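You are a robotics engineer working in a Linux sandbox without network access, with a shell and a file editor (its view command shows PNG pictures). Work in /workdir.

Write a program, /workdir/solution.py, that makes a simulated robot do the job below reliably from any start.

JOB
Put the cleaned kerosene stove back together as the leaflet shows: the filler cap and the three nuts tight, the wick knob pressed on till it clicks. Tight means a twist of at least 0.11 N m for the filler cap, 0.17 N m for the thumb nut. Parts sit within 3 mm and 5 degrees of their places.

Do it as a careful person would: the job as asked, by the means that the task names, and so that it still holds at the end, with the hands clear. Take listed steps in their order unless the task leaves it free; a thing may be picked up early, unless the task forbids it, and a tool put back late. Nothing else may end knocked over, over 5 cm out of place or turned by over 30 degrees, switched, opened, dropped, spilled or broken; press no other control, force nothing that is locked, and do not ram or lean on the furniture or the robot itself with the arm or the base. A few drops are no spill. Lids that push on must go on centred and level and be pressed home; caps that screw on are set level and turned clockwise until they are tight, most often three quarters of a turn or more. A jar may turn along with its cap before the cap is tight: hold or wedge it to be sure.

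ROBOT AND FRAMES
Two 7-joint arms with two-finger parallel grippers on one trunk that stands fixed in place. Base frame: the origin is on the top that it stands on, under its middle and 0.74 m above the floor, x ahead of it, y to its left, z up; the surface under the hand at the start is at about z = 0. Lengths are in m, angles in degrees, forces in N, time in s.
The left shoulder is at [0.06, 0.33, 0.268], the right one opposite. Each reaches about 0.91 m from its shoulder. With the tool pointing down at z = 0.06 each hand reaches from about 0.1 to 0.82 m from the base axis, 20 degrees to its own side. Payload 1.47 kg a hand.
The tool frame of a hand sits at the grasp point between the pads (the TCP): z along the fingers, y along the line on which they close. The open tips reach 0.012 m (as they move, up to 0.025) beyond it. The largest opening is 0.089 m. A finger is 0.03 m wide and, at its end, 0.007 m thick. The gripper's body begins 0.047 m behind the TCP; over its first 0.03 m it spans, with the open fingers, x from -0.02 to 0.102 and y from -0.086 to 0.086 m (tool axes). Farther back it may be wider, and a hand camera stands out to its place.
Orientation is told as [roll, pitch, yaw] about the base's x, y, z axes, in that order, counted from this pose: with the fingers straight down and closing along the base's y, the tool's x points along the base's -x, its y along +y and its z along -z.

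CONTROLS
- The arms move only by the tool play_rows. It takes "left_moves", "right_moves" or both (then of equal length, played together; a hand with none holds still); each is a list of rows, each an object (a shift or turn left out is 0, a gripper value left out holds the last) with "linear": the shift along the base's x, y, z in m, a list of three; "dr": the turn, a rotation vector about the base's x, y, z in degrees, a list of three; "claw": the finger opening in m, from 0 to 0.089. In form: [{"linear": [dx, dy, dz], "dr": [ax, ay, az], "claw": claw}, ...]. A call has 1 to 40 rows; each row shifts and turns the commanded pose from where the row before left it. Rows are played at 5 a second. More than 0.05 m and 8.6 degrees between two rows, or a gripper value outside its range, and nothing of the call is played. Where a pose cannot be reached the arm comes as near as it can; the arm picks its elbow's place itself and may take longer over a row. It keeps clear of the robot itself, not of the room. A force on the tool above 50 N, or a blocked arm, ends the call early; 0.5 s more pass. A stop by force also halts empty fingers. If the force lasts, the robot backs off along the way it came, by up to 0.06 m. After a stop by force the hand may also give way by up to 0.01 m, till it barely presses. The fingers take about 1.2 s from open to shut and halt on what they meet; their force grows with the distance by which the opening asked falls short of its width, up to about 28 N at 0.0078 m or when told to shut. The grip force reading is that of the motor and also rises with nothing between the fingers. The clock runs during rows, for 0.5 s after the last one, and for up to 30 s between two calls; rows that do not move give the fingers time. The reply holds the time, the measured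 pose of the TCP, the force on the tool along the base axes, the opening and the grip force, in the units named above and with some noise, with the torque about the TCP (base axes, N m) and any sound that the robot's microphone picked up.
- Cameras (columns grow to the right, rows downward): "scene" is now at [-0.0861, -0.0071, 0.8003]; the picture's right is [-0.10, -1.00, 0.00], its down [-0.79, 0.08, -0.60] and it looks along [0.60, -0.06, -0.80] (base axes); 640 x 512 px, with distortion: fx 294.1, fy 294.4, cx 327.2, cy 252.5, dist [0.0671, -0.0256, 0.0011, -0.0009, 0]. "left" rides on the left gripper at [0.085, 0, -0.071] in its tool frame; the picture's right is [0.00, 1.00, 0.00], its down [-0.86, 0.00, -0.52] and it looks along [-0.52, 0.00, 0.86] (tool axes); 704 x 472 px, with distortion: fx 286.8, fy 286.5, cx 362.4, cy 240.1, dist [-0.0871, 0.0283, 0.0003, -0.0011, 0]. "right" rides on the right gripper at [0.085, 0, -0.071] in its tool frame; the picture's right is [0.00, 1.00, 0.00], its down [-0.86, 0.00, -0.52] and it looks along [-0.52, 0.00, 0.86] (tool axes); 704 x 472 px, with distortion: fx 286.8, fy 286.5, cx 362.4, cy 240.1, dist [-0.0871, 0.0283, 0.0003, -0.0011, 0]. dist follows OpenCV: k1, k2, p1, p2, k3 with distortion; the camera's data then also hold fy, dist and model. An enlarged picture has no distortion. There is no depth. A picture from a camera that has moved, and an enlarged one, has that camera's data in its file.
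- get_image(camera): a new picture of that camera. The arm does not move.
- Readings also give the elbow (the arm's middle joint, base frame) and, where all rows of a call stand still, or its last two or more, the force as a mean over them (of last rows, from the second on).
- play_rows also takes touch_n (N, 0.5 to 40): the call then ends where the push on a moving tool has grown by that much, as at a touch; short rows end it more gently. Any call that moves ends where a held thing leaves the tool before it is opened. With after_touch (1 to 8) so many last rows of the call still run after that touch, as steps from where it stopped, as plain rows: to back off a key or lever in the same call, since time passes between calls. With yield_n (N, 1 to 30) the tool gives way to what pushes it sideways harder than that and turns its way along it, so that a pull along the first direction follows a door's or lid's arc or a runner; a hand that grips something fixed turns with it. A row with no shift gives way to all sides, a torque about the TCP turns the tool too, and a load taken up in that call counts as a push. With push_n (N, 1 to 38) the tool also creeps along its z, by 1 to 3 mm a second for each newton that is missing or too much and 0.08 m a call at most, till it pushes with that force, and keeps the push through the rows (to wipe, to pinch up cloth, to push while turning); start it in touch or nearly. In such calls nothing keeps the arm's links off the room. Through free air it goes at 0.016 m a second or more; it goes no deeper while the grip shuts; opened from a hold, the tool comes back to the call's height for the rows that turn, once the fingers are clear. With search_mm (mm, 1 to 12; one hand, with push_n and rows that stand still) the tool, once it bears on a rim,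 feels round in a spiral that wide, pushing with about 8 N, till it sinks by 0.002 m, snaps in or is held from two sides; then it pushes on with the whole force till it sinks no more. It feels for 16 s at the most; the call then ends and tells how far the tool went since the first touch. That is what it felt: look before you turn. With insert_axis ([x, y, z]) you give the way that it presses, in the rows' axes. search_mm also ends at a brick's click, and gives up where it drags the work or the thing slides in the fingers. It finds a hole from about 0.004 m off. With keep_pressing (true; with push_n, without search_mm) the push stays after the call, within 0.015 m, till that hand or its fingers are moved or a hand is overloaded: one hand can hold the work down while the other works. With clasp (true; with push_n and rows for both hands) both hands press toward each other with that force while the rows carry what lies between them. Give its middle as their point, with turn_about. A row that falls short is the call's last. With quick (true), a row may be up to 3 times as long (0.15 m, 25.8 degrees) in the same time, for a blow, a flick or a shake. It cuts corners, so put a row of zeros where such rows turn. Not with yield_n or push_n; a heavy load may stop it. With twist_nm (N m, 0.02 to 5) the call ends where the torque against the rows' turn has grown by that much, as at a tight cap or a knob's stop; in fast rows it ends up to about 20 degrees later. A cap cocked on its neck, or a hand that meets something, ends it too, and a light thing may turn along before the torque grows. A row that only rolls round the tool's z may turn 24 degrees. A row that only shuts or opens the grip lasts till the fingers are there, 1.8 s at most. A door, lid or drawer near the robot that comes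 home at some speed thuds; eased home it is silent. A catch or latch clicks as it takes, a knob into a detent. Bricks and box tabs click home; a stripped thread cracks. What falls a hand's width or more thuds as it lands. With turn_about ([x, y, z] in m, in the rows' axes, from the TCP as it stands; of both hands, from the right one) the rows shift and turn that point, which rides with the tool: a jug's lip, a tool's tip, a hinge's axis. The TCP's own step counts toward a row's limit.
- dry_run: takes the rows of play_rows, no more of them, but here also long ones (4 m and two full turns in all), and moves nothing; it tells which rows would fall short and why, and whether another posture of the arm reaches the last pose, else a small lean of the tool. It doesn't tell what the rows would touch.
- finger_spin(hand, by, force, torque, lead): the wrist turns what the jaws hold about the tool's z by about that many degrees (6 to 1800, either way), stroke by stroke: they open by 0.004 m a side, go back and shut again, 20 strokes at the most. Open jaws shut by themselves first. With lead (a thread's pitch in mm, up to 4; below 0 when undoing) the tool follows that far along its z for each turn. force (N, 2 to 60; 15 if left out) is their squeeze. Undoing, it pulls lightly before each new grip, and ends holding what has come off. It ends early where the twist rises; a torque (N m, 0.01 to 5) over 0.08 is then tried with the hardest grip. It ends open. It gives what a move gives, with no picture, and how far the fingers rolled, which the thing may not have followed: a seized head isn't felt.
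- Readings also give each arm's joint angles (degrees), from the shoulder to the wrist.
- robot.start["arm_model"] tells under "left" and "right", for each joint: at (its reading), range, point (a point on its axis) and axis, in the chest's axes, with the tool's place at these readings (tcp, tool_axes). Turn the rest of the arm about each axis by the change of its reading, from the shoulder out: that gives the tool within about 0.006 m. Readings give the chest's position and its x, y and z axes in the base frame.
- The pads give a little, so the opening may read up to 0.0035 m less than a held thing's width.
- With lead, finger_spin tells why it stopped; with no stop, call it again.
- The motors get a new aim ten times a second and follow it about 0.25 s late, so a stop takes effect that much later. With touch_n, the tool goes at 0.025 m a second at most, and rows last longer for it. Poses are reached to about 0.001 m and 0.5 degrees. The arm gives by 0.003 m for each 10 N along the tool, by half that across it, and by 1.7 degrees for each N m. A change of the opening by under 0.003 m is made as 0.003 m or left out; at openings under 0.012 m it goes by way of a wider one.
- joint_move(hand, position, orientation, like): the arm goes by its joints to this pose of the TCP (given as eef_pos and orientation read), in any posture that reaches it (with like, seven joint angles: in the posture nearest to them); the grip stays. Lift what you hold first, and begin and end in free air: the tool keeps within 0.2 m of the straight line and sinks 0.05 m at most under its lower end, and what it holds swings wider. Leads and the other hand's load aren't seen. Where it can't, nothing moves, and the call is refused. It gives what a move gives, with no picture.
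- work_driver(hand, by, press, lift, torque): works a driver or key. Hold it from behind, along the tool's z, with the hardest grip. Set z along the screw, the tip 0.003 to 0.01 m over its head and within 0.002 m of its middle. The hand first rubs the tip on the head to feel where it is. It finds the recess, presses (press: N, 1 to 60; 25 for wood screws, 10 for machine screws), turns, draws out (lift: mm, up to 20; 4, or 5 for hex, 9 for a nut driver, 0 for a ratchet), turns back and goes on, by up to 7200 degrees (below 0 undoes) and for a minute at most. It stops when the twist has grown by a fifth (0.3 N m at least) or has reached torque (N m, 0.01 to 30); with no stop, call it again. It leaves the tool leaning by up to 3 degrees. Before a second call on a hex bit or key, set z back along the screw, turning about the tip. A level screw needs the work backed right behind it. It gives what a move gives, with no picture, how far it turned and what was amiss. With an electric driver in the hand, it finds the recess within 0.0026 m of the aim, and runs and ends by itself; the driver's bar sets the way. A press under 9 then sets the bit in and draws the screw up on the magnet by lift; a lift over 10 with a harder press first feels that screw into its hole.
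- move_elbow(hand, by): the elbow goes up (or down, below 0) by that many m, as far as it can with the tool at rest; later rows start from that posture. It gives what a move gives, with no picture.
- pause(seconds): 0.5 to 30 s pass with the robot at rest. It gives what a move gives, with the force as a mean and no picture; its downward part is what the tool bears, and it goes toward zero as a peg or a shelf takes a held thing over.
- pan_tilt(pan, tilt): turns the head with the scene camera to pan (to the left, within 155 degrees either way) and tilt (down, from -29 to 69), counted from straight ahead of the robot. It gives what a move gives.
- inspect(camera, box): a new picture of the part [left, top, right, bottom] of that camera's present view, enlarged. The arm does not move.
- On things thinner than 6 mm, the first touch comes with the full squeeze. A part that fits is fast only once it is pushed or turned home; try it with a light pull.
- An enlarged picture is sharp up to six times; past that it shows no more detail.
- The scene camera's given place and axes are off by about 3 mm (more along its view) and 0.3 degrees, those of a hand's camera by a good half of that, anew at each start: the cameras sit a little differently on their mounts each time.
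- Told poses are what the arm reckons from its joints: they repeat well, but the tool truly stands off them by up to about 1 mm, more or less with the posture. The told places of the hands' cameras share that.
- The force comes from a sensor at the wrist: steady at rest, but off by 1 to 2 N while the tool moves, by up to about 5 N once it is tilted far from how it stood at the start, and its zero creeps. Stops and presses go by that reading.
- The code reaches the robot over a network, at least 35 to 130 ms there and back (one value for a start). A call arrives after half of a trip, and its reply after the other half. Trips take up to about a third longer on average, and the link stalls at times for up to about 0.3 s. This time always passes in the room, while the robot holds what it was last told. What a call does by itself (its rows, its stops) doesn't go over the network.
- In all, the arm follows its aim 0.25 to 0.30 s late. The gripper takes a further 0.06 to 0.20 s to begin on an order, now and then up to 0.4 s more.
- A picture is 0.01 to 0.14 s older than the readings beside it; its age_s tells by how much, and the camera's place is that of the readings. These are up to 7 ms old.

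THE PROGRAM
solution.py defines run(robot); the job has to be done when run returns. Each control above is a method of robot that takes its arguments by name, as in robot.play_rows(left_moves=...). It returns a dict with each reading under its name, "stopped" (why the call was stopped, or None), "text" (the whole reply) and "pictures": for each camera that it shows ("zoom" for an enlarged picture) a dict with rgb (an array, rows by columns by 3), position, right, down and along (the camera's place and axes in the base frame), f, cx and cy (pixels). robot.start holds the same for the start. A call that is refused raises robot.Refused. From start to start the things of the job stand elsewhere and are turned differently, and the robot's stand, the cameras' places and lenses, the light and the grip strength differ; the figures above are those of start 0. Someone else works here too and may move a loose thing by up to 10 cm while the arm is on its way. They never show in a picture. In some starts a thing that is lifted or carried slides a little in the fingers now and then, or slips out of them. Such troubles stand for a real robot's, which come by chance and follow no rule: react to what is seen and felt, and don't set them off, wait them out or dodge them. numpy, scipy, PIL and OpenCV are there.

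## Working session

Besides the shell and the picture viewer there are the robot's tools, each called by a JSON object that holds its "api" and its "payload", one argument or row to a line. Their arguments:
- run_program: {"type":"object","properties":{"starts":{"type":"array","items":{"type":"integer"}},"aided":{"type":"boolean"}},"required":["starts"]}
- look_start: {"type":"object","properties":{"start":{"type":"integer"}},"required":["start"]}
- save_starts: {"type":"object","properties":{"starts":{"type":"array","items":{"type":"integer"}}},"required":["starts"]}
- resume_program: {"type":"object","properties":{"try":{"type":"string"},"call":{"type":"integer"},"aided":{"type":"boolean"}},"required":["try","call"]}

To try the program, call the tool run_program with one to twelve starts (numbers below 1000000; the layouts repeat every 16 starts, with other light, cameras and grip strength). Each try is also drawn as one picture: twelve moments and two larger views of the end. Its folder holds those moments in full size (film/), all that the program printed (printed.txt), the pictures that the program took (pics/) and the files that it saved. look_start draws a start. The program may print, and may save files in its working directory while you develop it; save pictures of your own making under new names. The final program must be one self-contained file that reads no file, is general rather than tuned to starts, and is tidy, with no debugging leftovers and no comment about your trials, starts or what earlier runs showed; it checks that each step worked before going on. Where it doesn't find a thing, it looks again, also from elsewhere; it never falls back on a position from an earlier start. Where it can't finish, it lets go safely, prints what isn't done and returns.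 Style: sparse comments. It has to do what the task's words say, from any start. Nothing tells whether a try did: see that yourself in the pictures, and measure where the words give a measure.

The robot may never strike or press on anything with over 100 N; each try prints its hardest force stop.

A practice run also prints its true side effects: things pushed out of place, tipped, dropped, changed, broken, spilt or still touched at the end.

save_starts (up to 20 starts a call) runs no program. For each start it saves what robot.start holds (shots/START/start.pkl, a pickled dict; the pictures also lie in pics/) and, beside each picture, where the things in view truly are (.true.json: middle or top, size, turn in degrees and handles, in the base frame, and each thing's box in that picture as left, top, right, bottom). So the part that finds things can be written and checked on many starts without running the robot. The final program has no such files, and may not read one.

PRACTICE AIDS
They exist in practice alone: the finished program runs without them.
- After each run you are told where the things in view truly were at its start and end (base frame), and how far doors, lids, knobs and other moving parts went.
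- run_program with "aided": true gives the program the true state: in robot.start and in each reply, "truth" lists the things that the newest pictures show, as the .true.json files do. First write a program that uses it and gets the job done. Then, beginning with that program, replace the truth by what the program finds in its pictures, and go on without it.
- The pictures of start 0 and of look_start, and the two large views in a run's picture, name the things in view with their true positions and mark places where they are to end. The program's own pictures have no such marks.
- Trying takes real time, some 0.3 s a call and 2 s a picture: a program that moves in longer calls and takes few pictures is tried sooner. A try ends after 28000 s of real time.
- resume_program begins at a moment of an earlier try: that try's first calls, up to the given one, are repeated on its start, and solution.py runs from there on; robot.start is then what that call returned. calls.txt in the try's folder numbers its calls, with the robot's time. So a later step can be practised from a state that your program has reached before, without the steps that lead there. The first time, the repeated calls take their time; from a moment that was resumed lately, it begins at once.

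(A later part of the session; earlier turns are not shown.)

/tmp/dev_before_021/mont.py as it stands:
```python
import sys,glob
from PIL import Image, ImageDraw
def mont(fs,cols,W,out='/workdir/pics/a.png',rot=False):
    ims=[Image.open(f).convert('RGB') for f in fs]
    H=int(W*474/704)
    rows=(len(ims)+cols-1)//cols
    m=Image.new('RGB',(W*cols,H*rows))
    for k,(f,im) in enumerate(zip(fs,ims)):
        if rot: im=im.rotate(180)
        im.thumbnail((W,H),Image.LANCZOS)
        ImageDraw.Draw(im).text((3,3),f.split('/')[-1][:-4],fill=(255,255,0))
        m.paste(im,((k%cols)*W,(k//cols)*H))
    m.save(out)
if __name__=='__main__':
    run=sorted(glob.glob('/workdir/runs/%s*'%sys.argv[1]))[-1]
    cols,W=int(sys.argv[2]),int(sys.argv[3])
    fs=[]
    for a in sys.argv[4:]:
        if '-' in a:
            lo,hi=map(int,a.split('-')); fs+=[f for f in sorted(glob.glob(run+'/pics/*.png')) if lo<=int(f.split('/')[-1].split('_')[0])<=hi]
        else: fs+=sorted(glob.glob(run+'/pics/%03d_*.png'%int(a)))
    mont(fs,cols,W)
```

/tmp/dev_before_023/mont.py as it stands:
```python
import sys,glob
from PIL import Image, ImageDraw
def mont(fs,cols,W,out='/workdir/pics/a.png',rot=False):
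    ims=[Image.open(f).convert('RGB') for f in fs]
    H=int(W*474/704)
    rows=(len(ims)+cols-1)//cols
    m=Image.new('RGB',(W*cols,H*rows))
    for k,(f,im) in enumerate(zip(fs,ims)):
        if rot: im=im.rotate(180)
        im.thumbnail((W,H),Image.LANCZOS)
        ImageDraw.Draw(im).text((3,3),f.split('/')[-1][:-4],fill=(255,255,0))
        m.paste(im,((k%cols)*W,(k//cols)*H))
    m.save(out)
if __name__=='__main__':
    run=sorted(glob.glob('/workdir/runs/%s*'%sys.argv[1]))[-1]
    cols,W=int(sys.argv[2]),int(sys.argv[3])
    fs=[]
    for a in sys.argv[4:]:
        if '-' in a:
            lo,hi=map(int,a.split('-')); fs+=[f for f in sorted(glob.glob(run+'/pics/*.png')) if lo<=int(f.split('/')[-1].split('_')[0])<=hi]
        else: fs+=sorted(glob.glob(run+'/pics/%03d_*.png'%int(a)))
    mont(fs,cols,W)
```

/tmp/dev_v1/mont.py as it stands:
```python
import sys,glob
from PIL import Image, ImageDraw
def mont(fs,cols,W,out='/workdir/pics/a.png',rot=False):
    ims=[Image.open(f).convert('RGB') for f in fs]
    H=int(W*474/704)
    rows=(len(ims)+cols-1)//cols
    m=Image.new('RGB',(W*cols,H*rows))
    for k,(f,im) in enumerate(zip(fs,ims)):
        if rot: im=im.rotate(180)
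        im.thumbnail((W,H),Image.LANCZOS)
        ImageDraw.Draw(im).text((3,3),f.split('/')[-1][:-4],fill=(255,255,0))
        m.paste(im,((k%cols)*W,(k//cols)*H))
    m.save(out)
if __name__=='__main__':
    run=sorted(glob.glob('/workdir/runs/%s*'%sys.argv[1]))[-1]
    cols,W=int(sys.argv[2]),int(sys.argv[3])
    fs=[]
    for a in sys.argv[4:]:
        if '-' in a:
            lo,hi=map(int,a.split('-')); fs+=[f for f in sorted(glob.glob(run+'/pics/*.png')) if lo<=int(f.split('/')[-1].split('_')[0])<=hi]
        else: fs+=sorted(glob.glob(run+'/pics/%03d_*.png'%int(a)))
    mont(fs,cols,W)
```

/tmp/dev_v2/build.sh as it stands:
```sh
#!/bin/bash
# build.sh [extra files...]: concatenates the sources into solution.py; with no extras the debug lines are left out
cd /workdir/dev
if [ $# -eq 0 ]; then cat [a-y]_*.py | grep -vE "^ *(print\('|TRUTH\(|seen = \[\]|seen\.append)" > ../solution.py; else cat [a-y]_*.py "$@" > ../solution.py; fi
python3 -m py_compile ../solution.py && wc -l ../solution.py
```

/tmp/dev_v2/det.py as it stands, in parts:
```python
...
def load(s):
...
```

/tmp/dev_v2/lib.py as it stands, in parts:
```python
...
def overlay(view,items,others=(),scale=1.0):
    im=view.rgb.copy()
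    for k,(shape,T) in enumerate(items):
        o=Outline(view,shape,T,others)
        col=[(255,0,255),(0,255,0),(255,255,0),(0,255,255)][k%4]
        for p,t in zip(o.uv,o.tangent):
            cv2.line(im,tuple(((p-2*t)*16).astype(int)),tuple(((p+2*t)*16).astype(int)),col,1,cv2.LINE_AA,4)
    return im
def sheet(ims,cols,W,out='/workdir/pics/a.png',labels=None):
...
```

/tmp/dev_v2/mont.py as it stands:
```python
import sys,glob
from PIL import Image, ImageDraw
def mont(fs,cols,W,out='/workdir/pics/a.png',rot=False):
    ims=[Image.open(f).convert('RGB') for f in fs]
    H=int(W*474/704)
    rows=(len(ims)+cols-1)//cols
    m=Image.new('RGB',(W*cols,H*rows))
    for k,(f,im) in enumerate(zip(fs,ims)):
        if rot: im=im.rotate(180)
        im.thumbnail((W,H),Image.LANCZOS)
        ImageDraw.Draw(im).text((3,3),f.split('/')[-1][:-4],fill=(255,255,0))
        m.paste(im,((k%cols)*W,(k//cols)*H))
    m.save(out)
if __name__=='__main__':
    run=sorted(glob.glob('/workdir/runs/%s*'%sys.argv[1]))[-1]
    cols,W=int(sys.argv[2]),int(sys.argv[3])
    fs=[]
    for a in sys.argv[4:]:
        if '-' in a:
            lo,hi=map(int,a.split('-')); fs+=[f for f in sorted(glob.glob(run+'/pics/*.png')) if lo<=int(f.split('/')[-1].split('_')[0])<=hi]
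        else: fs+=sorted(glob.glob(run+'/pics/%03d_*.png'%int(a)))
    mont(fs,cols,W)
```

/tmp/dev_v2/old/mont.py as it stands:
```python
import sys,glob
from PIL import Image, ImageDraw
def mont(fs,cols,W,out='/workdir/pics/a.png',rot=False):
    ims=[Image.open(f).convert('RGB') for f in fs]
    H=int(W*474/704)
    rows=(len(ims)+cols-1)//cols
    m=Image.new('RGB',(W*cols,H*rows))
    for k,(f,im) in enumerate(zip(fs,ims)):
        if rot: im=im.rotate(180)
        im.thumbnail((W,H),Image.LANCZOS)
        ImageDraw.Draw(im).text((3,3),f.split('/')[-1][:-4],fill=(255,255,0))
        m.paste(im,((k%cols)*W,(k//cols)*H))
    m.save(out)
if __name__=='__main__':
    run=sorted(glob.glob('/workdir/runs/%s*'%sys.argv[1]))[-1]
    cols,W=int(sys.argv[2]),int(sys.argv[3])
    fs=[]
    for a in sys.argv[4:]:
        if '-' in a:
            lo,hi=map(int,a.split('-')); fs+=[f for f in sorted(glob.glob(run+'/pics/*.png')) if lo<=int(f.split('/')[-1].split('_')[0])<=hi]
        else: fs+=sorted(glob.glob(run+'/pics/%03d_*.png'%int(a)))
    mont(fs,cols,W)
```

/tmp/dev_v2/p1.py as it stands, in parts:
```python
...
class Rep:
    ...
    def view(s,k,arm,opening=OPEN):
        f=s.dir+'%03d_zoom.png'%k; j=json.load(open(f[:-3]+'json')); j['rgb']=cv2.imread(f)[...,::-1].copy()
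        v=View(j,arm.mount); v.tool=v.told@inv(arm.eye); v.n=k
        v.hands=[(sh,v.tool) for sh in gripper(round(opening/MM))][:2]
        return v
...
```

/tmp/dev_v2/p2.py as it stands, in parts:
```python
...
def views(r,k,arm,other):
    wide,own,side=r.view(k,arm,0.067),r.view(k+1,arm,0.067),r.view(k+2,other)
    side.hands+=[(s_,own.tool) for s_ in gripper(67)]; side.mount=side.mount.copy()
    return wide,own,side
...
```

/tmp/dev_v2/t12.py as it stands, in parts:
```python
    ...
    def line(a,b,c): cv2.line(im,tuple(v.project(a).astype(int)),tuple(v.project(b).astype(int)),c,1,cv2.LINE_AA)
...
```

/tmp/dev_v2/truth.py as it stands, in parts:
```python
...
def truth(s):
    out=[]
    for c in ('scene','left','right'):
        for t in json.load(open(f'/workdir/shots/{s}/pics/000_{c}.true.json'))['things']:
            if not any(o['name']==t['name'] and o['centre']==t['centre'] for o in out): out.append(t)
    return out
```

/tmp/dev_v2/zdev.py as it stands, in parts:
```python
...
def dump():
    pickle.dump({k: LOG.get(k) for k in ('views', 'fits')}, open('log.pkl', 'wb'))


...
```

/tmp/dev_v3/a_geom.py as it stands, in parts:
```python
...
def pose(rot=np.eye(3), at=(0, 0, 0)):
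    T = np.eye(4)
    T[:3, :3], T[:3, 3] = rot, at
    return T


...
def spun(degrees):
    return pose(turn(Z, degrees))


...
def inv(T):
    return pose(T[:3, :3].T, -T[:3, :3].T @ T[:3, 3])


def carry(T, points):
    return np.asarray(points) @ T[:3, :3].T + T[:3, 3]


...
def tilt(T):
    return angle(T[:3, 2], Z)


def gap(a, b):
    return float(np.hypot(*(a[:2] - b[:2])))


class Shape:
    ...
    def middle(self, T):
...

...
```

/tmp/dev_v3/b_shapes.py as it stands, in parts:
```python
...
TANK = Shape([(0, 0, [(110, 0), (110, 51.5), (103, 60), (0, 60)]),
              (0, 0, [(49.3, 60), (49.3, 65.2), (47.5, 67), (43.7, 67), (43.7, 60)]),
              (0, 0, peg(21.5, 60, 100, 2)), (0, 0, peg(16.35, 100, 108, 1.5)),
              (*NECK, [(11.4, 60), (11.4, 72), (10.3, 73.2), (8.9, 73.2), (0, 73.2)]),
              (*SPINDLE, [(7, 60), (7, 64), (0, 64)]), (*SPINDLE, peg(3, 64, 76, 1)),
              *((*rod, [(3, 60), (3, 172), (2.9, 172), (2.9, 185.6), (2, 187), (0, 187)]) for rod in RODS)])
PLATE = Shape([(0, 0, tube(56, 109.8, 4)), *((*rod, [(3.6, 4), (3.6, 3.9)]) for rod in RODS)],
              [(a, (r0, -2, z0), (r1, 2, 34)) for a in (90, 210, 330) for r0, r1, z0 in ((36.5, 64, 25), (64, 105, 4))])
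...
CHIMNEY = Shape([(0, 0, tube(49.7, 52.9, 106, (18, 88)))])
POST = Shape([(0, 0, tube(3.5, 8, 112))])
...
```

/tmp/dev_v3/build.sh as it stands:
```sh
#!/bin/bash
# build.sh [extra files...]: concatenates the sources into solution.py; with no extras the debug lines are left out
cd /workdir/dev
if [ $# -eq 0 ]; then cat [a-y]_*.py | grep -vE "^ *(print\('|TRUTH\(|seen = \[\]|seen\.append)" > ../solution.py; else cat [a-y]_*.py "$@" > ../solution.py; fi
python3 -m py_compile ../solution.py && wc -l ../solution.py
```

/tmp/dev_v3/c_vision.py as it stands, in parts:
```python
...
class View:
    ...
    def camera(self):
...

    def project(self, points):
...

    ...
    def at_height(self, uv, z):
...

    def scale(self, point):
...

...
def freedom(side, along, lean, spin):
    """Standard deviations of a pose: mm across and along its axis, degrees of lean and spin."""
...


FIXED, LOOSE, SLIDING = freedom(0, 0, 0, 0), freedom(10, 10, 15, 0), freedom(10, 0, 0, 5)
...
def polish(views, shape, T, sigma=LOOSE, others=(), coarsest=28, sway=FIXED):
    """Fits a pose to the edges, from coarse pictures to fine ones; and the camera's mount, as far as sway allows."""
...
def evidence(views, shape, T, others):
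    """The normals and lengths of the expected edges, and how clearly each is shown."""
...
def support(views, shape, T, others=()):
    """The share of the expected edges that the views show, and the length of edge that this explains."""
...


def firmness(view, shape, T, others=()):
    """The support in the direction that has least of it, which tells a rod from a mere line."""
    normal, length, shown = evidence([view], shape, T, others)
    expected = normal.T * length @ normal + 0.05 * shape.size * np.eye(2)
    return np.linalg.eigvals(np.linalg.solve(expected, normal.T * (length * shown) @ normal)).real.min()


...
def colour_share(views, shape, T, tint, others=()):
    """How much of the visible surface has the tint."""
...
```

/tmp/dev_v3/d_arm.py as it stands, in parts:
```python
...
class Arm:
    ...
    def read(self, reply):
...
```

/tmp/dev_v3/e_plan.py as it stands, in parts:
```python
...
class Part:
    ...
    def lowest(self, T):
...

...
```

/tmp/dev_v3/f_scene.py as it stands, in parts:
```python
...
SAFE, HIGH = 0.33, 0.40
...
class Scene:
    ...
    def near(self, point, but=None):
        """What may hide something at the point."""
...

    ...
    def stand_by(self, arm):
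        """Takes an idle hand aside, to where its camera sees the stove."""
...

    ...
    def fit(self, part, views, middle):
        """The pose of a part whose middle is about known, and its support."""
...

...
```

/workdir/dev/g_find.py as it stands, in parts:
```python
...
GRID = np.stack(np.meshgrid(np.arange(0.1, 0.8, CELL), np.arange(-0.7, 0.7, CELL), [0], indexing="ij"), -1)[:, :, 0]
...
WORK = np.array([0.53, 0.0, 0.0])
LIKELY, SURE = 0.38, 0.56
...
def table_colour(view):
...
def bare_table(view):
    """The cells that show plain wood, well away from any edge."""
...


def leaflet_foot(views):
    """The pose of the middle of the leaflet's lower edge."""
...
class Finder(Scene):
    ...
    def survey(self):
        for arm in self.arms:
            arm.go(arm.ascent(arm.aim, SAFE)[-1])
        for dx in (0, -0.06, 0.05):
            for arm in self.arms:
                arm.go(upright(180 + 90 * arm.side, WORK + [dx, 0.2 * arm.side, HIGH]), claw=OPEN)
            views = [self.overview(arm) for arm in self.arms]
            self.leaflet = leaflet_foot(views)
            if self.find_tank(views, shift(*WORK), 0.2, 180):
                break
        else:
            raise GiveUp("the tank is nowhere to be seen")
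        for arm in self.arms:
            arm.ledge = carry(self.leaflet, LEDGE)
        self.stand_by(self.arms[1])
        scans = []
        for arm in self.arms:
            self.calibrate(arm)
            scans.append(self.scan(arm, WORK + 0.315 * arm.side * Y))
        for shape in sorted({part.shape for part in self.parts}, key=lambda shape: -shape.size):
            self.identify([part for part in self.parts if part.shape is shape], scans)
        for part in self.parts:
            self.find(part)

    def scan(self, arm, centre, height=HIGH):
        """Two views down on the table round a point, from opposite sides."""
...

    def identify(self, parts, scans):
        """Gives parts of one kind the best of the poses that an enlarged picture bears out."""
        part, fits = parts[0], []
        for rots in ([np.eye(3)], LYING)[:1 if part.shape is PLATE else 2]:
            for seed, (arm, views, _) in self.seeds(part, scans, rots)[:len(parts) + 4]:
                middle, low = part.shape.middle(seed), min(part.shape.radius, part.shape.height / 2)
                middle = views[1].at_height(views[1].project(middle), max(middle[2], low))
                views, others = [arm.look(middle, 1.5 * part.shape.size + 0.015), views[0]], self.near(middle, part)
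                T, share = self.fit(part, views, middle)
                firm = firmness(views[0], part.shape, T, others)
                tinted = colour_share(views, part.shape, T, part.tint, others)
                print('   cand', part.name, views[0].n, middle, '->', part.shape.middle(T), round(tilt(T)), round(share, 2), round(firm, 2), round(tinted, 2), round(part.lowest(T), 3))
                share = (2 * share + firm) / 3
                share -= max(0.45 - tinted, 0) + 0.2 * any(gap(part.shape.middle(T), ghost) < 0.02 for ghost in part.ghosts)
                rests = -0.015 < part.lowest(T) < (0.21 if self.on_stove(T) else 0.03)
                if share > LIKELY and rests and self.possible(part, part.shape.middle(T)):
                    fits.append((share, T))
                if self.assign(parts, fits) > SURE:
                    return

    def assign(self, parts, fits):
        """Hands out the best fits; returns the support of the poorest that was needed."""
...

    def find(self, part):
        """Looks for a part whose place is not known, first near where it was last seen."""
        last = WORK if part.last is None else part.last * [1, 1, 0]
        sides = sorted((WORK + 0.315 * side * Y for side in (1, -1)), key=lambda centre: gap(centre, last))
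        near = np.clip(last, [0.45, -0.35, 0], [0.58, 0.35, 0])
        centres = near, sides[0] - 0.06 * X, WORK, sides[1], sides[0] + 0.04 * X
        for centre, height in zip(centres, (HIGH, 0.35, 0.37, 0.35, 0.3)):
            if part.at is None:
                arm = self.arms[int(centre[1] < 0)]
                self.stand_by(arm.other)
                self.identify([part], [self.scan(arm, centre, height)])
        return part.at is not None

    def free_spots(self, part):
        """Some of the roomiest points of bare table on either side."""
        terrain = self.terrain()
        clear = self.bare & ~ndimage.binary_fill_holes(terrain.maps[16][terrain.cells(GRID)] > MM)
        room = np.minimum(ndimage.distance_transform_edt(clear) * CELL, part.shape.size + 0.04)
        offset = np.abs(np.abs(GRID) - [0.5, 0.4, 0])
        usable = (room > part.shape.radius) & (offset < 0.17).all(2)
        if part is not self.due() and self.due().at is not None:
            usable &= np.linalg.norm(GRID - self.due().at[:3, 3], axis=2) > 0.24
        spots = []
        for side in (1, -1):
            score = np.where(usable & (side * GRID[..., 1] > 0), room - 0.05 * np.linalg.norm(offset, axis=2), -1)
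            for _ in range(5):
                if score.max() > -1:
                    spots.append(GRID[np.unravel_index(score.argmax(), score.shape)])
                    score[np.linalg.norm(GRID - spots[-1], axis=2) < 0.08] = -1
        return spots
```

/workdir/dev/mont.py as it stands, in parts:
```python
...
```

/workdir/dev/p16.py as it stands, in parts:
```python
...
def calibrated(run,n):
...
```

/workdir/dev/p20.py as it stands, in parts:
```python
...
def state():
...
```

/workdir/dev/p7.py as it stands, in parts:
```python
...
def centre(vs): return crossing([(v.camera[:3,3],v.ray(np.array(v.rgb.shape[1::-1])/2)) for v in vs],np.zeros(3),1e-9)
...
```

View /workdir/pics/a.png

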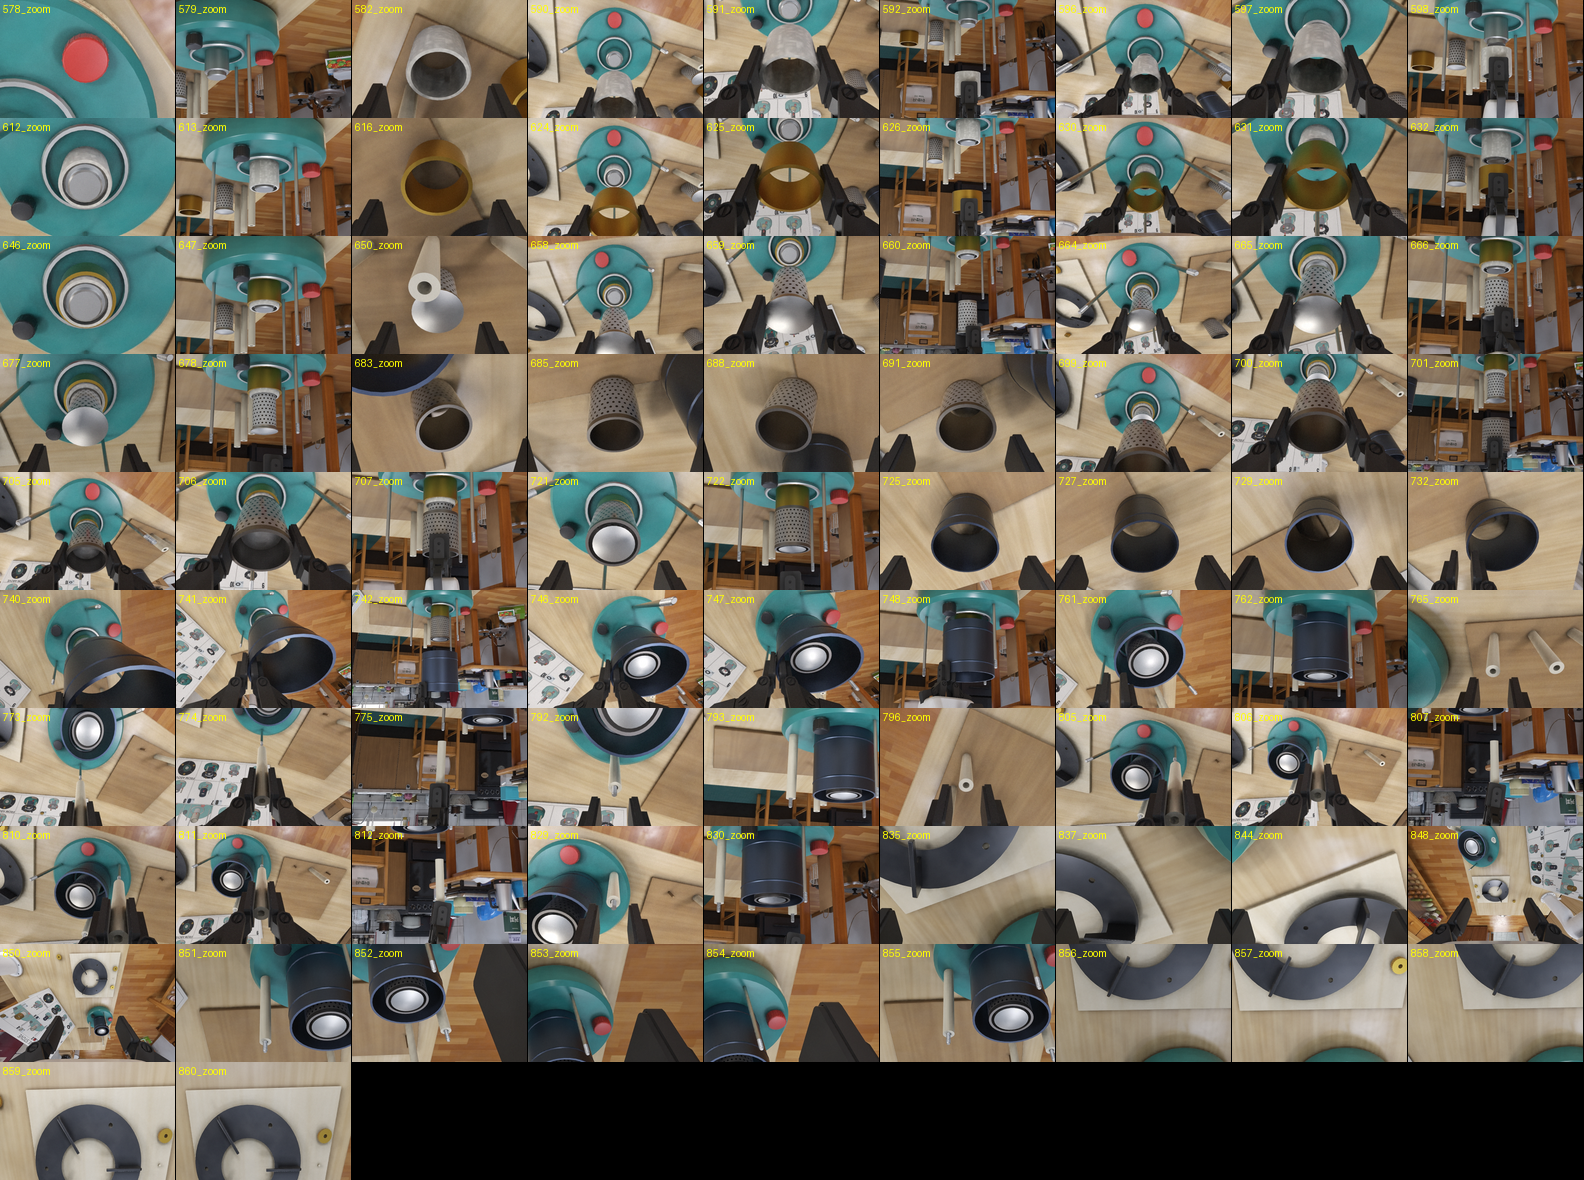

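```bash
cd /workdir/dev; python3 mont.py 035_start124 6 264 29 32 45-84
```

```text
(no output)
```

View /workdir/pics/a.png

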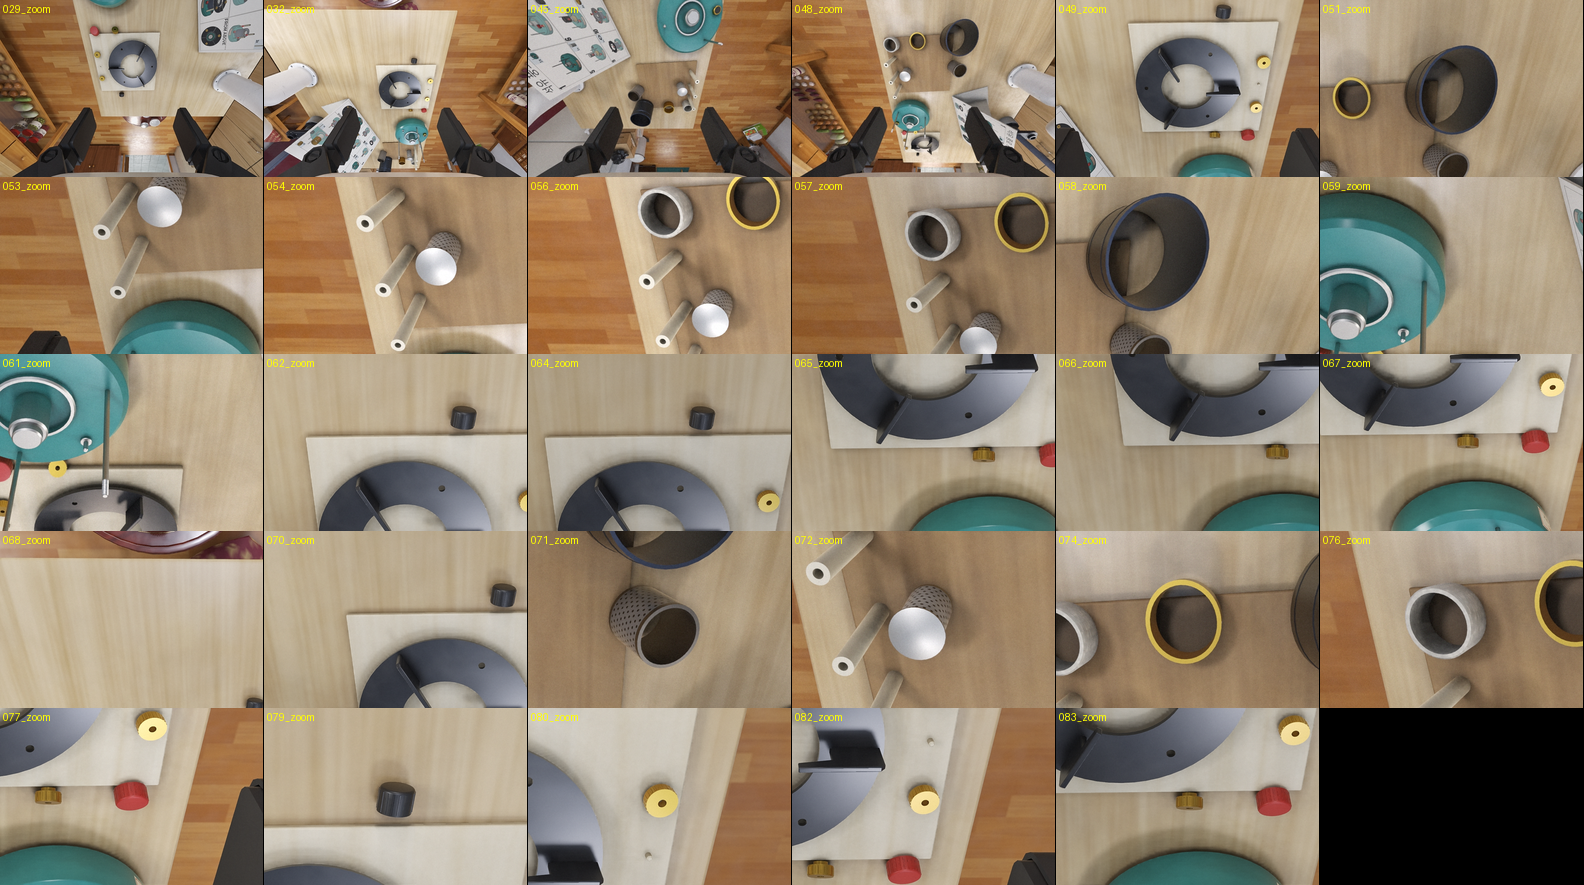

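```bash
cd /workdir/dev; cat > p23.py <<'E'
exec(open('/workdir/dev/p20.py').read().split("def state():")[0])
def survey_state(run,n):
    r,ks=calibrated(run,n); job=r.job
    vs=[r.view(k,r.L) for k in ks[2:5]]; c=centre(vs)*[1,1,0]
    T=polish(vs,TANK,pose(at=c),freedom(10,0,0,0)); T=max((T@spun(a) for a in range(0,360,3)),key=lambda T:support(vs[:2],TANK,T)[1]); job.tank=polish(vs,TANK,T,SLIDING)
    scans={}
    for a,kk in ((r.L,ks[5:7]),(r.R,ks[10:12])):
        scans[a]=[r.view(k,a) for k in kk]
        for v in scans[a]: v.table=table_colour(v)
    return r,ks,job,scans
def cand(r,job,scans,part,k):
    v=r.view(k,r.R); a=r.L if v.camera[1,3]>0 else r.R; v=r.view(k,a); v.table=scans[a][1].table
    mid=np.array(v.rgb.shape[1::-1])/2
    return v,a,mid
if __name__=='__main__':
    r,ks,job,scans=survey_state('035',124)
    for p in job.parts:
        if p.shape not in (PLATE,CHIMNEY): p.at=None
    part=job.parts[7]; ims=[]
    for k in (53,54,56,57,62,64,65,66,67,70):
        v,a,mid=cand(r,job,scans,part,k); m=v.at_height(mid,0.061 if k<58 else 0.013)
        vs=[v,scans[a][0]]; T,s=job.fit(part,vs,m); oth=job.near(m,part)
        print(k,(m*1e3).round(),'->',(POST.middle(T)*1e3).round(),'t%.0f'%tilt(T),'share %.2f'%s,[round(float(support([w],POST,T,oth)[0]),2) for w in vs],'firm %.2f'%firmness(v,POST,T,oth),'tint %.2f'%colour_share(vs,POST,T,'pale',oth),[round(float(colour_share([w],POST,T,'pale',oth)),2) for w in vs],'low %.3f'%part.lowest(T))
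        if k in (54,56,65): ims+=[overlay(w,[(POST,T)]) for w in vs]
    print([v.table for a in scans for v in scans[a]])
    sheet(ims,2,700)
E
time python3 p23.py
```

```text
53 [ 667. -274.   61.] -> [ 666. -278.   64.] t0 share 0.79 [0.79, 0.77] firm 0.76 tint 0.77 [0.6, 0.9] low 0.008
54 [ 673. -349.   61.] -> [ 669. -346.   64.] t0 share 0.62 [0.26, 0.7] firm 0.21 tint 0.70 [0.56, 0.86] low 0.008
56 [ 679. -419.   61.] -> [ 674. -417.   64.] t0 share 0.77 [0.83, 0.72] firm 0.80 tint 0.73 [0.58, 0.85] low 0.008
57 [ 679. -445.   61.] -> [ 680. -431.   66.] t15 share 0.53 [0.33, 0.75] firm 0.26 tint 0.77 [0.51, 0.97] low 0.010
62 [527. 381.  13.] -> [524. 376.   3.] t90 share 0.55 [0.47, 0.65] firm 0.03 tint 0.99 [0.98, 0.97] low -0.005
64 [556. 381.  13.] -> [546. 377.   3.] t90 share 0.55 [0.48, 0.65] firm 0.02 tint 0.99 [0.98, 0.97] low -0.005
65 [537. 130.  13.] -> [538. 122.   1.] t90 share 0.60 [0.83, 0.49] firm 0.32 tint 0.98 [0.95, 0.98] low -0.007
66 [504. 125.  13.] -> [512. 122.   1.] t90 share 0.55 [0.66, 0.47] firm 0.03 tint 0.98 [0.93, 0.98] low -0.007
67 [587. 109.  13.] -> [580. 122.  25.] t90 share 0.46 [0.5, 0.42] firm 0.04 tint 0.74 [0.53, 0.93] low 0.016
70 [482. 381.  13.] -> [495. 376.   3.] t90 share 0.52 [0.46, 0.6] firm 0.02 tint 0.99 [0.98, 0.97] low -0.005
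[array([5.3782, 5.3051, 5.1709], dtype=float32), array([5.4389, 5.3635, 5.2154], dtype=float32), array([5.3333, 5.238 , 5.0649], dtype=float32), array([5.4405, 5.3565, 5.2207], dtype=float32)]
real	0m18.096s
user	0m17.314s
sys	0m0.910s
```

View /workdir/pics/a.png

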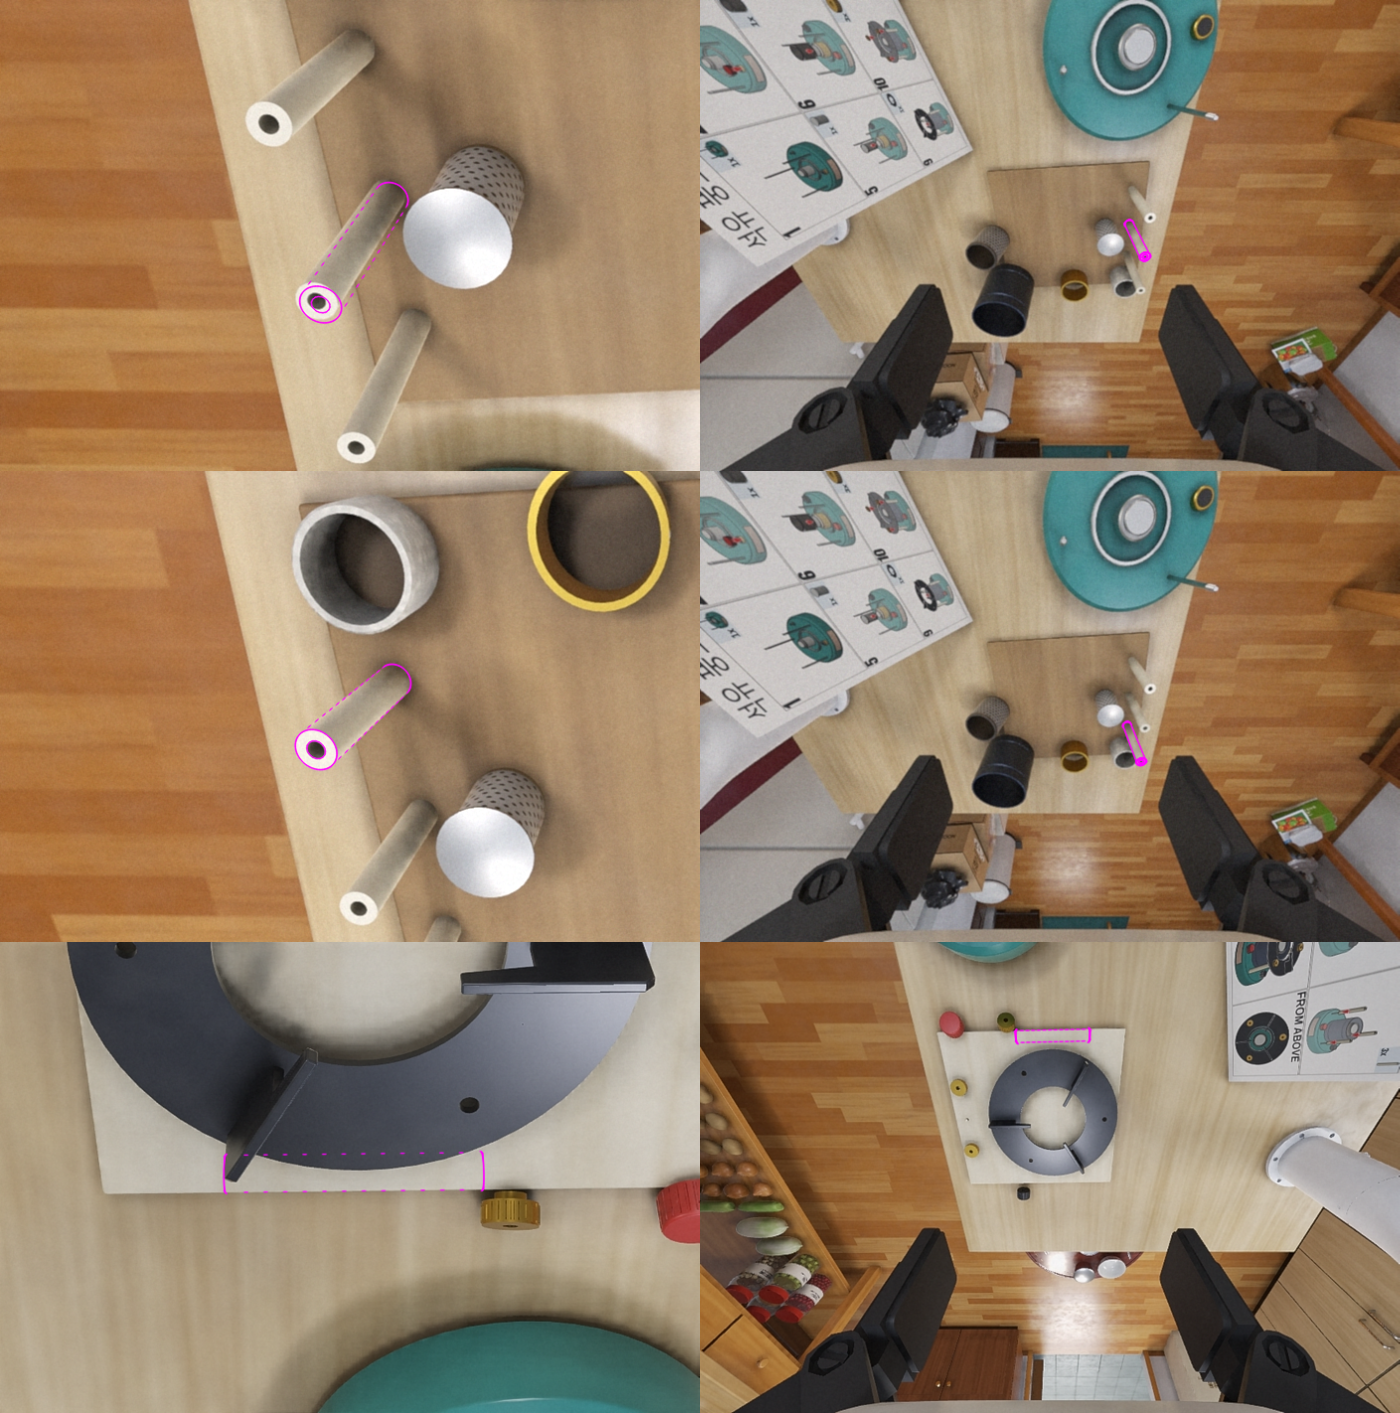

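```bash
cd /workdir/dev; cat > p24.py <<'E'
exec(open('/workdir/dev/p23.py').read().split("if __name__=='__main__':\n    r,ks,job")[0])
class Stop(Exception): pass
def replay(run,n):
    r,ks,job,scans=survey_state(run,n)
    true={id(p):p.at for p in job.parts}; tr=truth(n%16)
    vs=[r.view(k,a) for k,a in zip(ks[:2],(r.L,r.R))]
    for v in vs: v.table=table_colour(v)
    job.leaflet=leaflet_foot(vs)
    for a in scans:
        for v in scans[a]: job.bare|=bare_table(v)
    job.top=cv2.convexHull(GRID[job.bare][:,:2].astype(np.float32))
    for p in job.parts: p.at=None
    pool={r.L:[],r.R:[]}
    for k in ks[12:70]:
        v=r.view(k,r.R); a=r.L if v.camera[1,3]>0 else r.R
        if np.linalg.norm(v.told[:3,3]-scans[a][1].told[:3,3])>0.003: break
        v=r.view(k,a); v.table=scans[a][1].table; pool[a].append(v)
    def looker(a):
        def look(point,half):
            size=np.array([704,472]); f=min(236/half*carry(inv(scans[a][1].camera),point)[2],6*scans[a][1].f)
            cost=lambda v:np.linalg.norm(v.project(point)-size/2)/v.scale(point)/half+abs(np.log(v.f/f))
            return min(pool[a]+[scans[a][1]],key=cost)
        return look
    for a in scans: a.look=looker(a)
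    rows=[]; fit=job.fit
    def spy(part,views,middle):
        T,s=fit(part,views,middle); oth=job.near(middle,part)
        P=polish(views[:1],part.shape,T,freedom(2,2,1,0),oth)
        d=min([np.linalg.norm(part.shape.middle(T)-t['centre']) for t in tr if part.name in t['name']] or [9])
        rows.append((part.name,views[0].n,d,s,firmness(views[0],part.shape,T,oth),firmness(views[0],part.shape,P,oth),part.lowest(T)))
        return T,s
    job.fit=spy
    sc=[(a,scans[a],WORK+0.315*a.side*Y) for a in (r.L,r.R)]
    for shape in sorted({p.shape for p in job.parts},key=lambda s:-s.size): job.identify([p for p in job.parts if p.shape is shape],sc)
    bad=[(p.name,None if p.at is None else (p.shape.middle(p.at)*1e3).round()) for p in job.parts if p.at is None or min([np.linalg.norm(p.shape.middle(p.at)-t['centre']) for t in tr if p.name in t['name']] or [0])>0.015]
    return rows,bad
if __name__=='__main__':
    todo=[('035',n) for n in (124,120,121,122,123,125,126,127,128,129,130,131)]+[('029',n) for n in (112,116,117,118,119,108)]
    out=[]
    for run,n in todo[int(sys.argv[1])::2]:
        rows,bad=replay(run,n); out+=[(n,*x) for x in rows]; print('##',n,len(rows),bad,flush=True)
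        pickle.dump(out,open('/tmp/rows%s.pkl'%sys.argv[1],'wb'))
E
(OMP_NUM_THREADS=1 timeout 570 python3 p24.py 0 > /tmp/o0 2>&1 & OMP_NUM_THREADS=1 timeout 570 python3 p24.py 1 > /tmp/o1 2>&1; wait); grep -hv '^   cand' /tmp/o0 /tmp/o1 | tail -30; python3 - <<'E'
import pickle,numpy as np
rows=sum((pickle.load(open('/tmp/rows%d.pkl'%k,'rb')) for k in (0,1)),[])
real=[r for r in rows if r[3]<0.012]; ghost=[r for r in rows if 0.03<r[3]<8]
print(len(real),len(ghost))
f=lambda r:'%d %s %d d%.0f s%.2f firm %.2f->%.2f score %.2f->%.2f low %.0f'%(r[0],r[1],r[2],r[3]*1e3,r[4],r[5],r[6],(2*r[4]+r[5])/3,(2*r[4]+max(r[5],r[6]))/3,r[7]*1e3)
print('weakest real'); [print(f(r)) for r in sorted(real,key=lambda r:2*r[4]+r[5])[:12]]
print('strongest ghosts'); [print(f(r)) for r in sorted(ghost,key=lambda r:-2*r[4]-max(r[5],r[6]))[:12]]
print('lowest real',sorted(round(r[7]*1e3) for r in real)[:12])
E
```

```text
## 124 14 []
## 121 23 []
## 123 14 []
## 126 14 []
## 128 18 []
## 130 26 []
## 112 15 []
## 117 14 []
## 119 14 []
## 120 26 []
## 122 25 []
## 125 14 []
## 127 18 []
## 129 25 []
## 131 16 []
## 116 14 []
## 118 15 []
## 108 14 []
257 60
weakest real
129 thumb nut 67 d4 s0.49 firm 0.34->0.35 score 0.44->0.44 low -3
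120 spacer post 52 d4 s0.57 firm 0.30->0.77 score 0.48->0.64 low 8
130 thumb nut 82 d5 s0.54 firm 0.40->0.36 score 0.49->0.49 low 11
122 thumb nut 67 d4 s0.56 firm 0.42->0.43 score 0.51->0.52 low -6
130 spacer post 52 d0 s0.68 firm 0.22->0.78 score 0.53->0.71 low 8
121 inner flame tube 69 d3 s0.70 firm 0.21->0.67 score 0.54->0.69 low 8
121 inner flame tube 67 d3 s0.70 firm 0.23->0.68 score 0.54->0.69 low 7
118 spacer post 55 d1 s0.77 firm 0.15->0.80 score 0.57->0.78 low 8
120 inner flame tube 72 d2 s0.72 firm 0.26->0.67 score 0.57->0.70 low 8
119 inner flame tube 56 d3 s0.71 firm 0.32->0.69 score 0.58->0.70 low 8
125 spacer post 52 d3 s0.78 firm 0.19->0.77 score 0.58->0.78 low 8
127 inner flame tube 61 d3 s0.67 firm 0.41->0.45 score 0.59->0.60 low -2
strongest ghosts
121 inner flame tube 63 d124 s0.76 firm 0.24->0.23 score 0.59->0.59 low -17
121 inner flame tube 61 d208 s0.50 firm 0.51->0.52 score 0.50->0.51 low -3
129 thumb nut 73 d379 s0.64 firm 0.18->0.20 score 0.49->0.49 low 9
130 spacer post 66 d306 s0.68 firm 0.12->0.12 score 0.49->0.49 low 8
127 inner flame tube 58 d1164 s0.65 firm 0.10->0.14 score 0.47->0.48 low -29
122 thumb nut 69 d351 s0.56 firm 0.32->0.30 score 0.48->0.48 low -8
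120 inner flame tube 70 d120 s0.56 firm 0.29->0.31 score 0.47->0.48 low -10
128 inner flame tube 60 d1147 s0.71 firm 0.00->0.00 score 0.48->0.48 low -21
129 thumb nut 73 d400 s0.62 firm 0.18->0.16 score 0.47->0.47 low 13
129 thumb nut 70 d377 s0.55 firm 0.25->0.24 score 0.45->0.45 low -1
121 inner flame tube 64 d540 s0.66 firm 0.00->0.00 score 0.44->0.44 low 0
129 thumb nut 69 d31 s0.41 firm 0.46->0.48 score 0.43->0.44 low 23
lowest real [-6, -5, -4, -4, -4, -3, -2, -2, -2, -2, -2, -2]
```

```bash
cd /workdir/dev; python3 - <<'E'
def sub(f,old,new):
    s=open(f).read(); assert s.count(old)==1,(f,old,s.count(old)); open(f,'w').write(s.replace(old,new))
sub('c_vision.py','''    """The support in the direction that has least of it, which tells a rod from a mere line."""
    normal, length, shown = evidence([view], shape, T, others)
''','''    """One view's support in the direction that has least of it, which tells a rod from a mere line."""
    T = polish([view], shape, T, freedom(2, 2, 1, 0), others)
    normal, length, shown = evidence([view], shape, T, others)
''')
sub('g_find.py','''is shape], scans)''','''is shape], scans, [])''')
sub('g_find.py','''    def identify(self, parts, scans):
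        """Gives parts of one kind the best of the poses that an enlarged picture bears out."""
        part, fits = parts[0], []
''','''    def identify(self, parts, scans, fits):
        """Adds to fits the poses that an enlarged picture bears out, till there is a sure one for each of the parts,
        which are of one kind."""
        part = parts[0]
''')
s=open('g_find.py').read()
a=s.index('    def find(self, part)'); b=s.index('    def free_spots')
new='''    def find(self, part):
        """Looks for a part whose place is not known, first near where it was last seen. Once it has been mistaken,
        only a sure find ends the search early."""
        if part.at is not None:
            return True
        last = WORK if part.last is None else part.last * [1, 1, 0]
        sides = sorted((WORK + 0.315 * side * Y for side in (1, -1)), key=lambda centre: gap(centre, last))
        near, fits = np.clip(last, [0.45, -0.35, 0], [0.58, 0.35, 0]), []
        centres = near, sides[0] - 0.06 * X, WORK, sides[1], sides[0] + 0.04 * X
        for centre, height in zip(centres, (HIGH, 0.35, 0.37, 0.35, 0.3)):
            arm = self.arms[int(centre[1] < 0)]
            self.stand_by(arm.other)
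            self.identify([part], [self.scan(arm, centre, height)], fits)
            if self.assign([part], fits) > (SURE if part.ghosts else LIKELY):
                break
        return part.at is not None

'''
open('g_find.py','w').write(s[:a]+new+s[b:])
E
sed -i 's/if p.shape is shape\],sc)/if p.shape is shape],sc,[])/' p24.py
python3 p23.py | head -10
cat > p25.py <<'E'
exec(open('/workdir/dev/p23.py').read().split("if __name__=='__main__':\n    r,ks,job")[0])
# close studies of false posts (start 124) and of real parts
r,ks,job,scans=survey_state('035',124)
for p in job.parts:
    if p.shape is not PLATE: p.at=None
for part,kk in ((job.parts[9],(835,837,844)),(job.parts[9],(863,865,867)),(job.parts[9],(902,904,906)),(job.parts[9],(926,928,930)),(job.parts[9],(951,954,957)),(job.parts[5],(683,685,688)),(job.parts[6],(725,727,729)),(job.parts[1],(159,163,165))):
    a=r.L if centre([r.view(k,r.L) for k in kk])[1]>0 else r.R
    vs=[r.view(k,a) for k in kk]; m=centre(vs); T,s=job.fit(part,vs,m)
    print(part.name,kk,(part.shape.middle(T)*1e3).round(),'t%.0f s%.2f'%(tilt(T),s),[round(float(firmness(v,part.shape,T,job.near(m,part))),2) for v in vs])
E
python3 p25.py; ./build.sh
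```

```text
53 [ 667. -274.   61.] -> [ 666. -278.   64.] t0 share 0.79 [0.79, 0.77] firm 0.78 tint 0.77 [0.6, 0.9] low 0.008
54 [ 673. -349.   61.] -> [ 669. -346.   64.] t0 share 0.62 [0.26, 0.7] firm 0.78 tint 0.70 [0.56, 0.86] low 0.008
56 [ 679. -419.   61.] -> [ 674. -417.   64.] t0 share 0.77 [0.83, 0.72] firm 0.80 tint 0.73 [0.58, 0.85] low 0.008
57 [ 679. -445.   61.] -> [ 680. -431.   66.] t15 share 0.53 [0.33, 0.75] firm 0.31 tint 0.77 [0.51, 0.97] low 0.010
62 [527. 381.  13.] -> [524. 376.   3.] t90 share 0.55 [0.47, 0.65] firm 0.04 tint 0.99 [0.98, 0.97] low -0.005
64 [556. 381.  13.] -> [546. 377.   3.] t90 share 0.55 [0.48, 0.65] firm 0.04 tint 0.99 [0.98, 0.97] low -0.005
65 [537. 130.  13.] -> [538. 122.   1.] t90 share 0.60 [0.83, 0.49] firm 0.34 tint 0.98 [0.95, 0.98] low -0.007
66 [504. 125.  13.] -> [512. 122.   1.] t90 share 0.55 [0.66, 0.47] firm 0.03 tint 0.98 [0.93, 0.98] low -0.007
67 [587. 109.  13.] -> [580. 122.  25.] t90 share 0.46 [0.5, 0.42] firm 0.06 tint 0.74 [0.53, 0.93] low 0.016
70 [482. 381.  13.] -> [495. 376.   3.] t90 share 0.52 [0.46, 0.6] firm 0.03 tint 0.99 [0.98, 0.97] low -0.005
spacer post (835, 837, 844) [547. 124.   5.] t75 s0.26 [0.04, 0.16, 0.07]
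spacer post (863, 865, 867) [491. 122.   3.] t86 s0.27 [0.22, 0.17, 0.18]
spacer post (902, 904, 906) [467. 596. -10.] t74 s0.33 [0.13, 0.11, 0.27]
spacer post (926, 928, 930) [487. 377.   4.] t89 s0.29 [0.3, 0.14, 0.26]
spacer post (951, 954, 957) [468. 602.   2.] t84 s0.31 [0.13, 0.09, 0.2]
outer flame tube (683, 685, 688) [ 398. -379.   40.] t12 s0.72 [0.79, 0.76, 0.82]
chimney (725, 727, 729) [ 422. -498.   58.] t6 s0.76 [0.82, 0.83, 0.86]
filler cap (159, 163, 165) [609. 136.  66.] t103 s0.47 [0.0, 0.12, 0.3]
1690 ../solution.py
```

```bash
cd /workdir/dev; python3 - <<'E'
s=open('g_find.py').read()
a=s.index('        spots = []\n        for side in (1, -1):')
new='''        spots = []
        for side in (1, -1):
            score = np.maximum(room - 0.05 * np.linalg.norm(offset, axis=2), 0) * usable * (side * GRID[..., 1] > 0)
            enough, count = 0.6 * score.max(), len(spots) + 5
            while len(spots) < count and score.max() > enough:
                spots.append(GRID[np.unravel_index(score.argmax(), score.shape)])
                score[np.linalg.norm(GRID - spots[-1], axis=2) < 0.08] = 0
        return spots
'''
open('g_find.py','w').write(s[:a]+new)
E
python3 p21.py | cut -c1-260; ./build.sh; cp ../solution.py /tmp/solution_v4.py; rm -rf /tmp/dev_v4; mkdir /tmp/dev_v4; cp [a-y]_*.py build.sh /tmp/dev_v4/
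```

```text
leaflet [280. -48.   0.] yaw -5.00 tilt 0.00
true [283.63 -52.45   0.  ] yaw -5.00 tilt 0.00
survey [[488.0, 524.0], [408.0, 520.0], [604.0, 544.0], [332.0, 548.0], [568.0, -564.0]]
   1 [] -> None
   5 [([568.0, -564.0], 0)] -> None
   7 [([568.0, -564.0], -130)] -> ('right', 90)
   0 [] -> None
second [[488.0, 524.0], [408.0, 520.0], [564.0, 552.0], [332.0, 548.0], [628.0, 496.0], [568.0, -564.0]]
   1 [] -> None
   6 [([568.0, -564.0], 0)] -> None
   9 [([568.0, -564.0], -130)] -> ('right', 90)
   0 [] -> None
1690 ../solution.py
```

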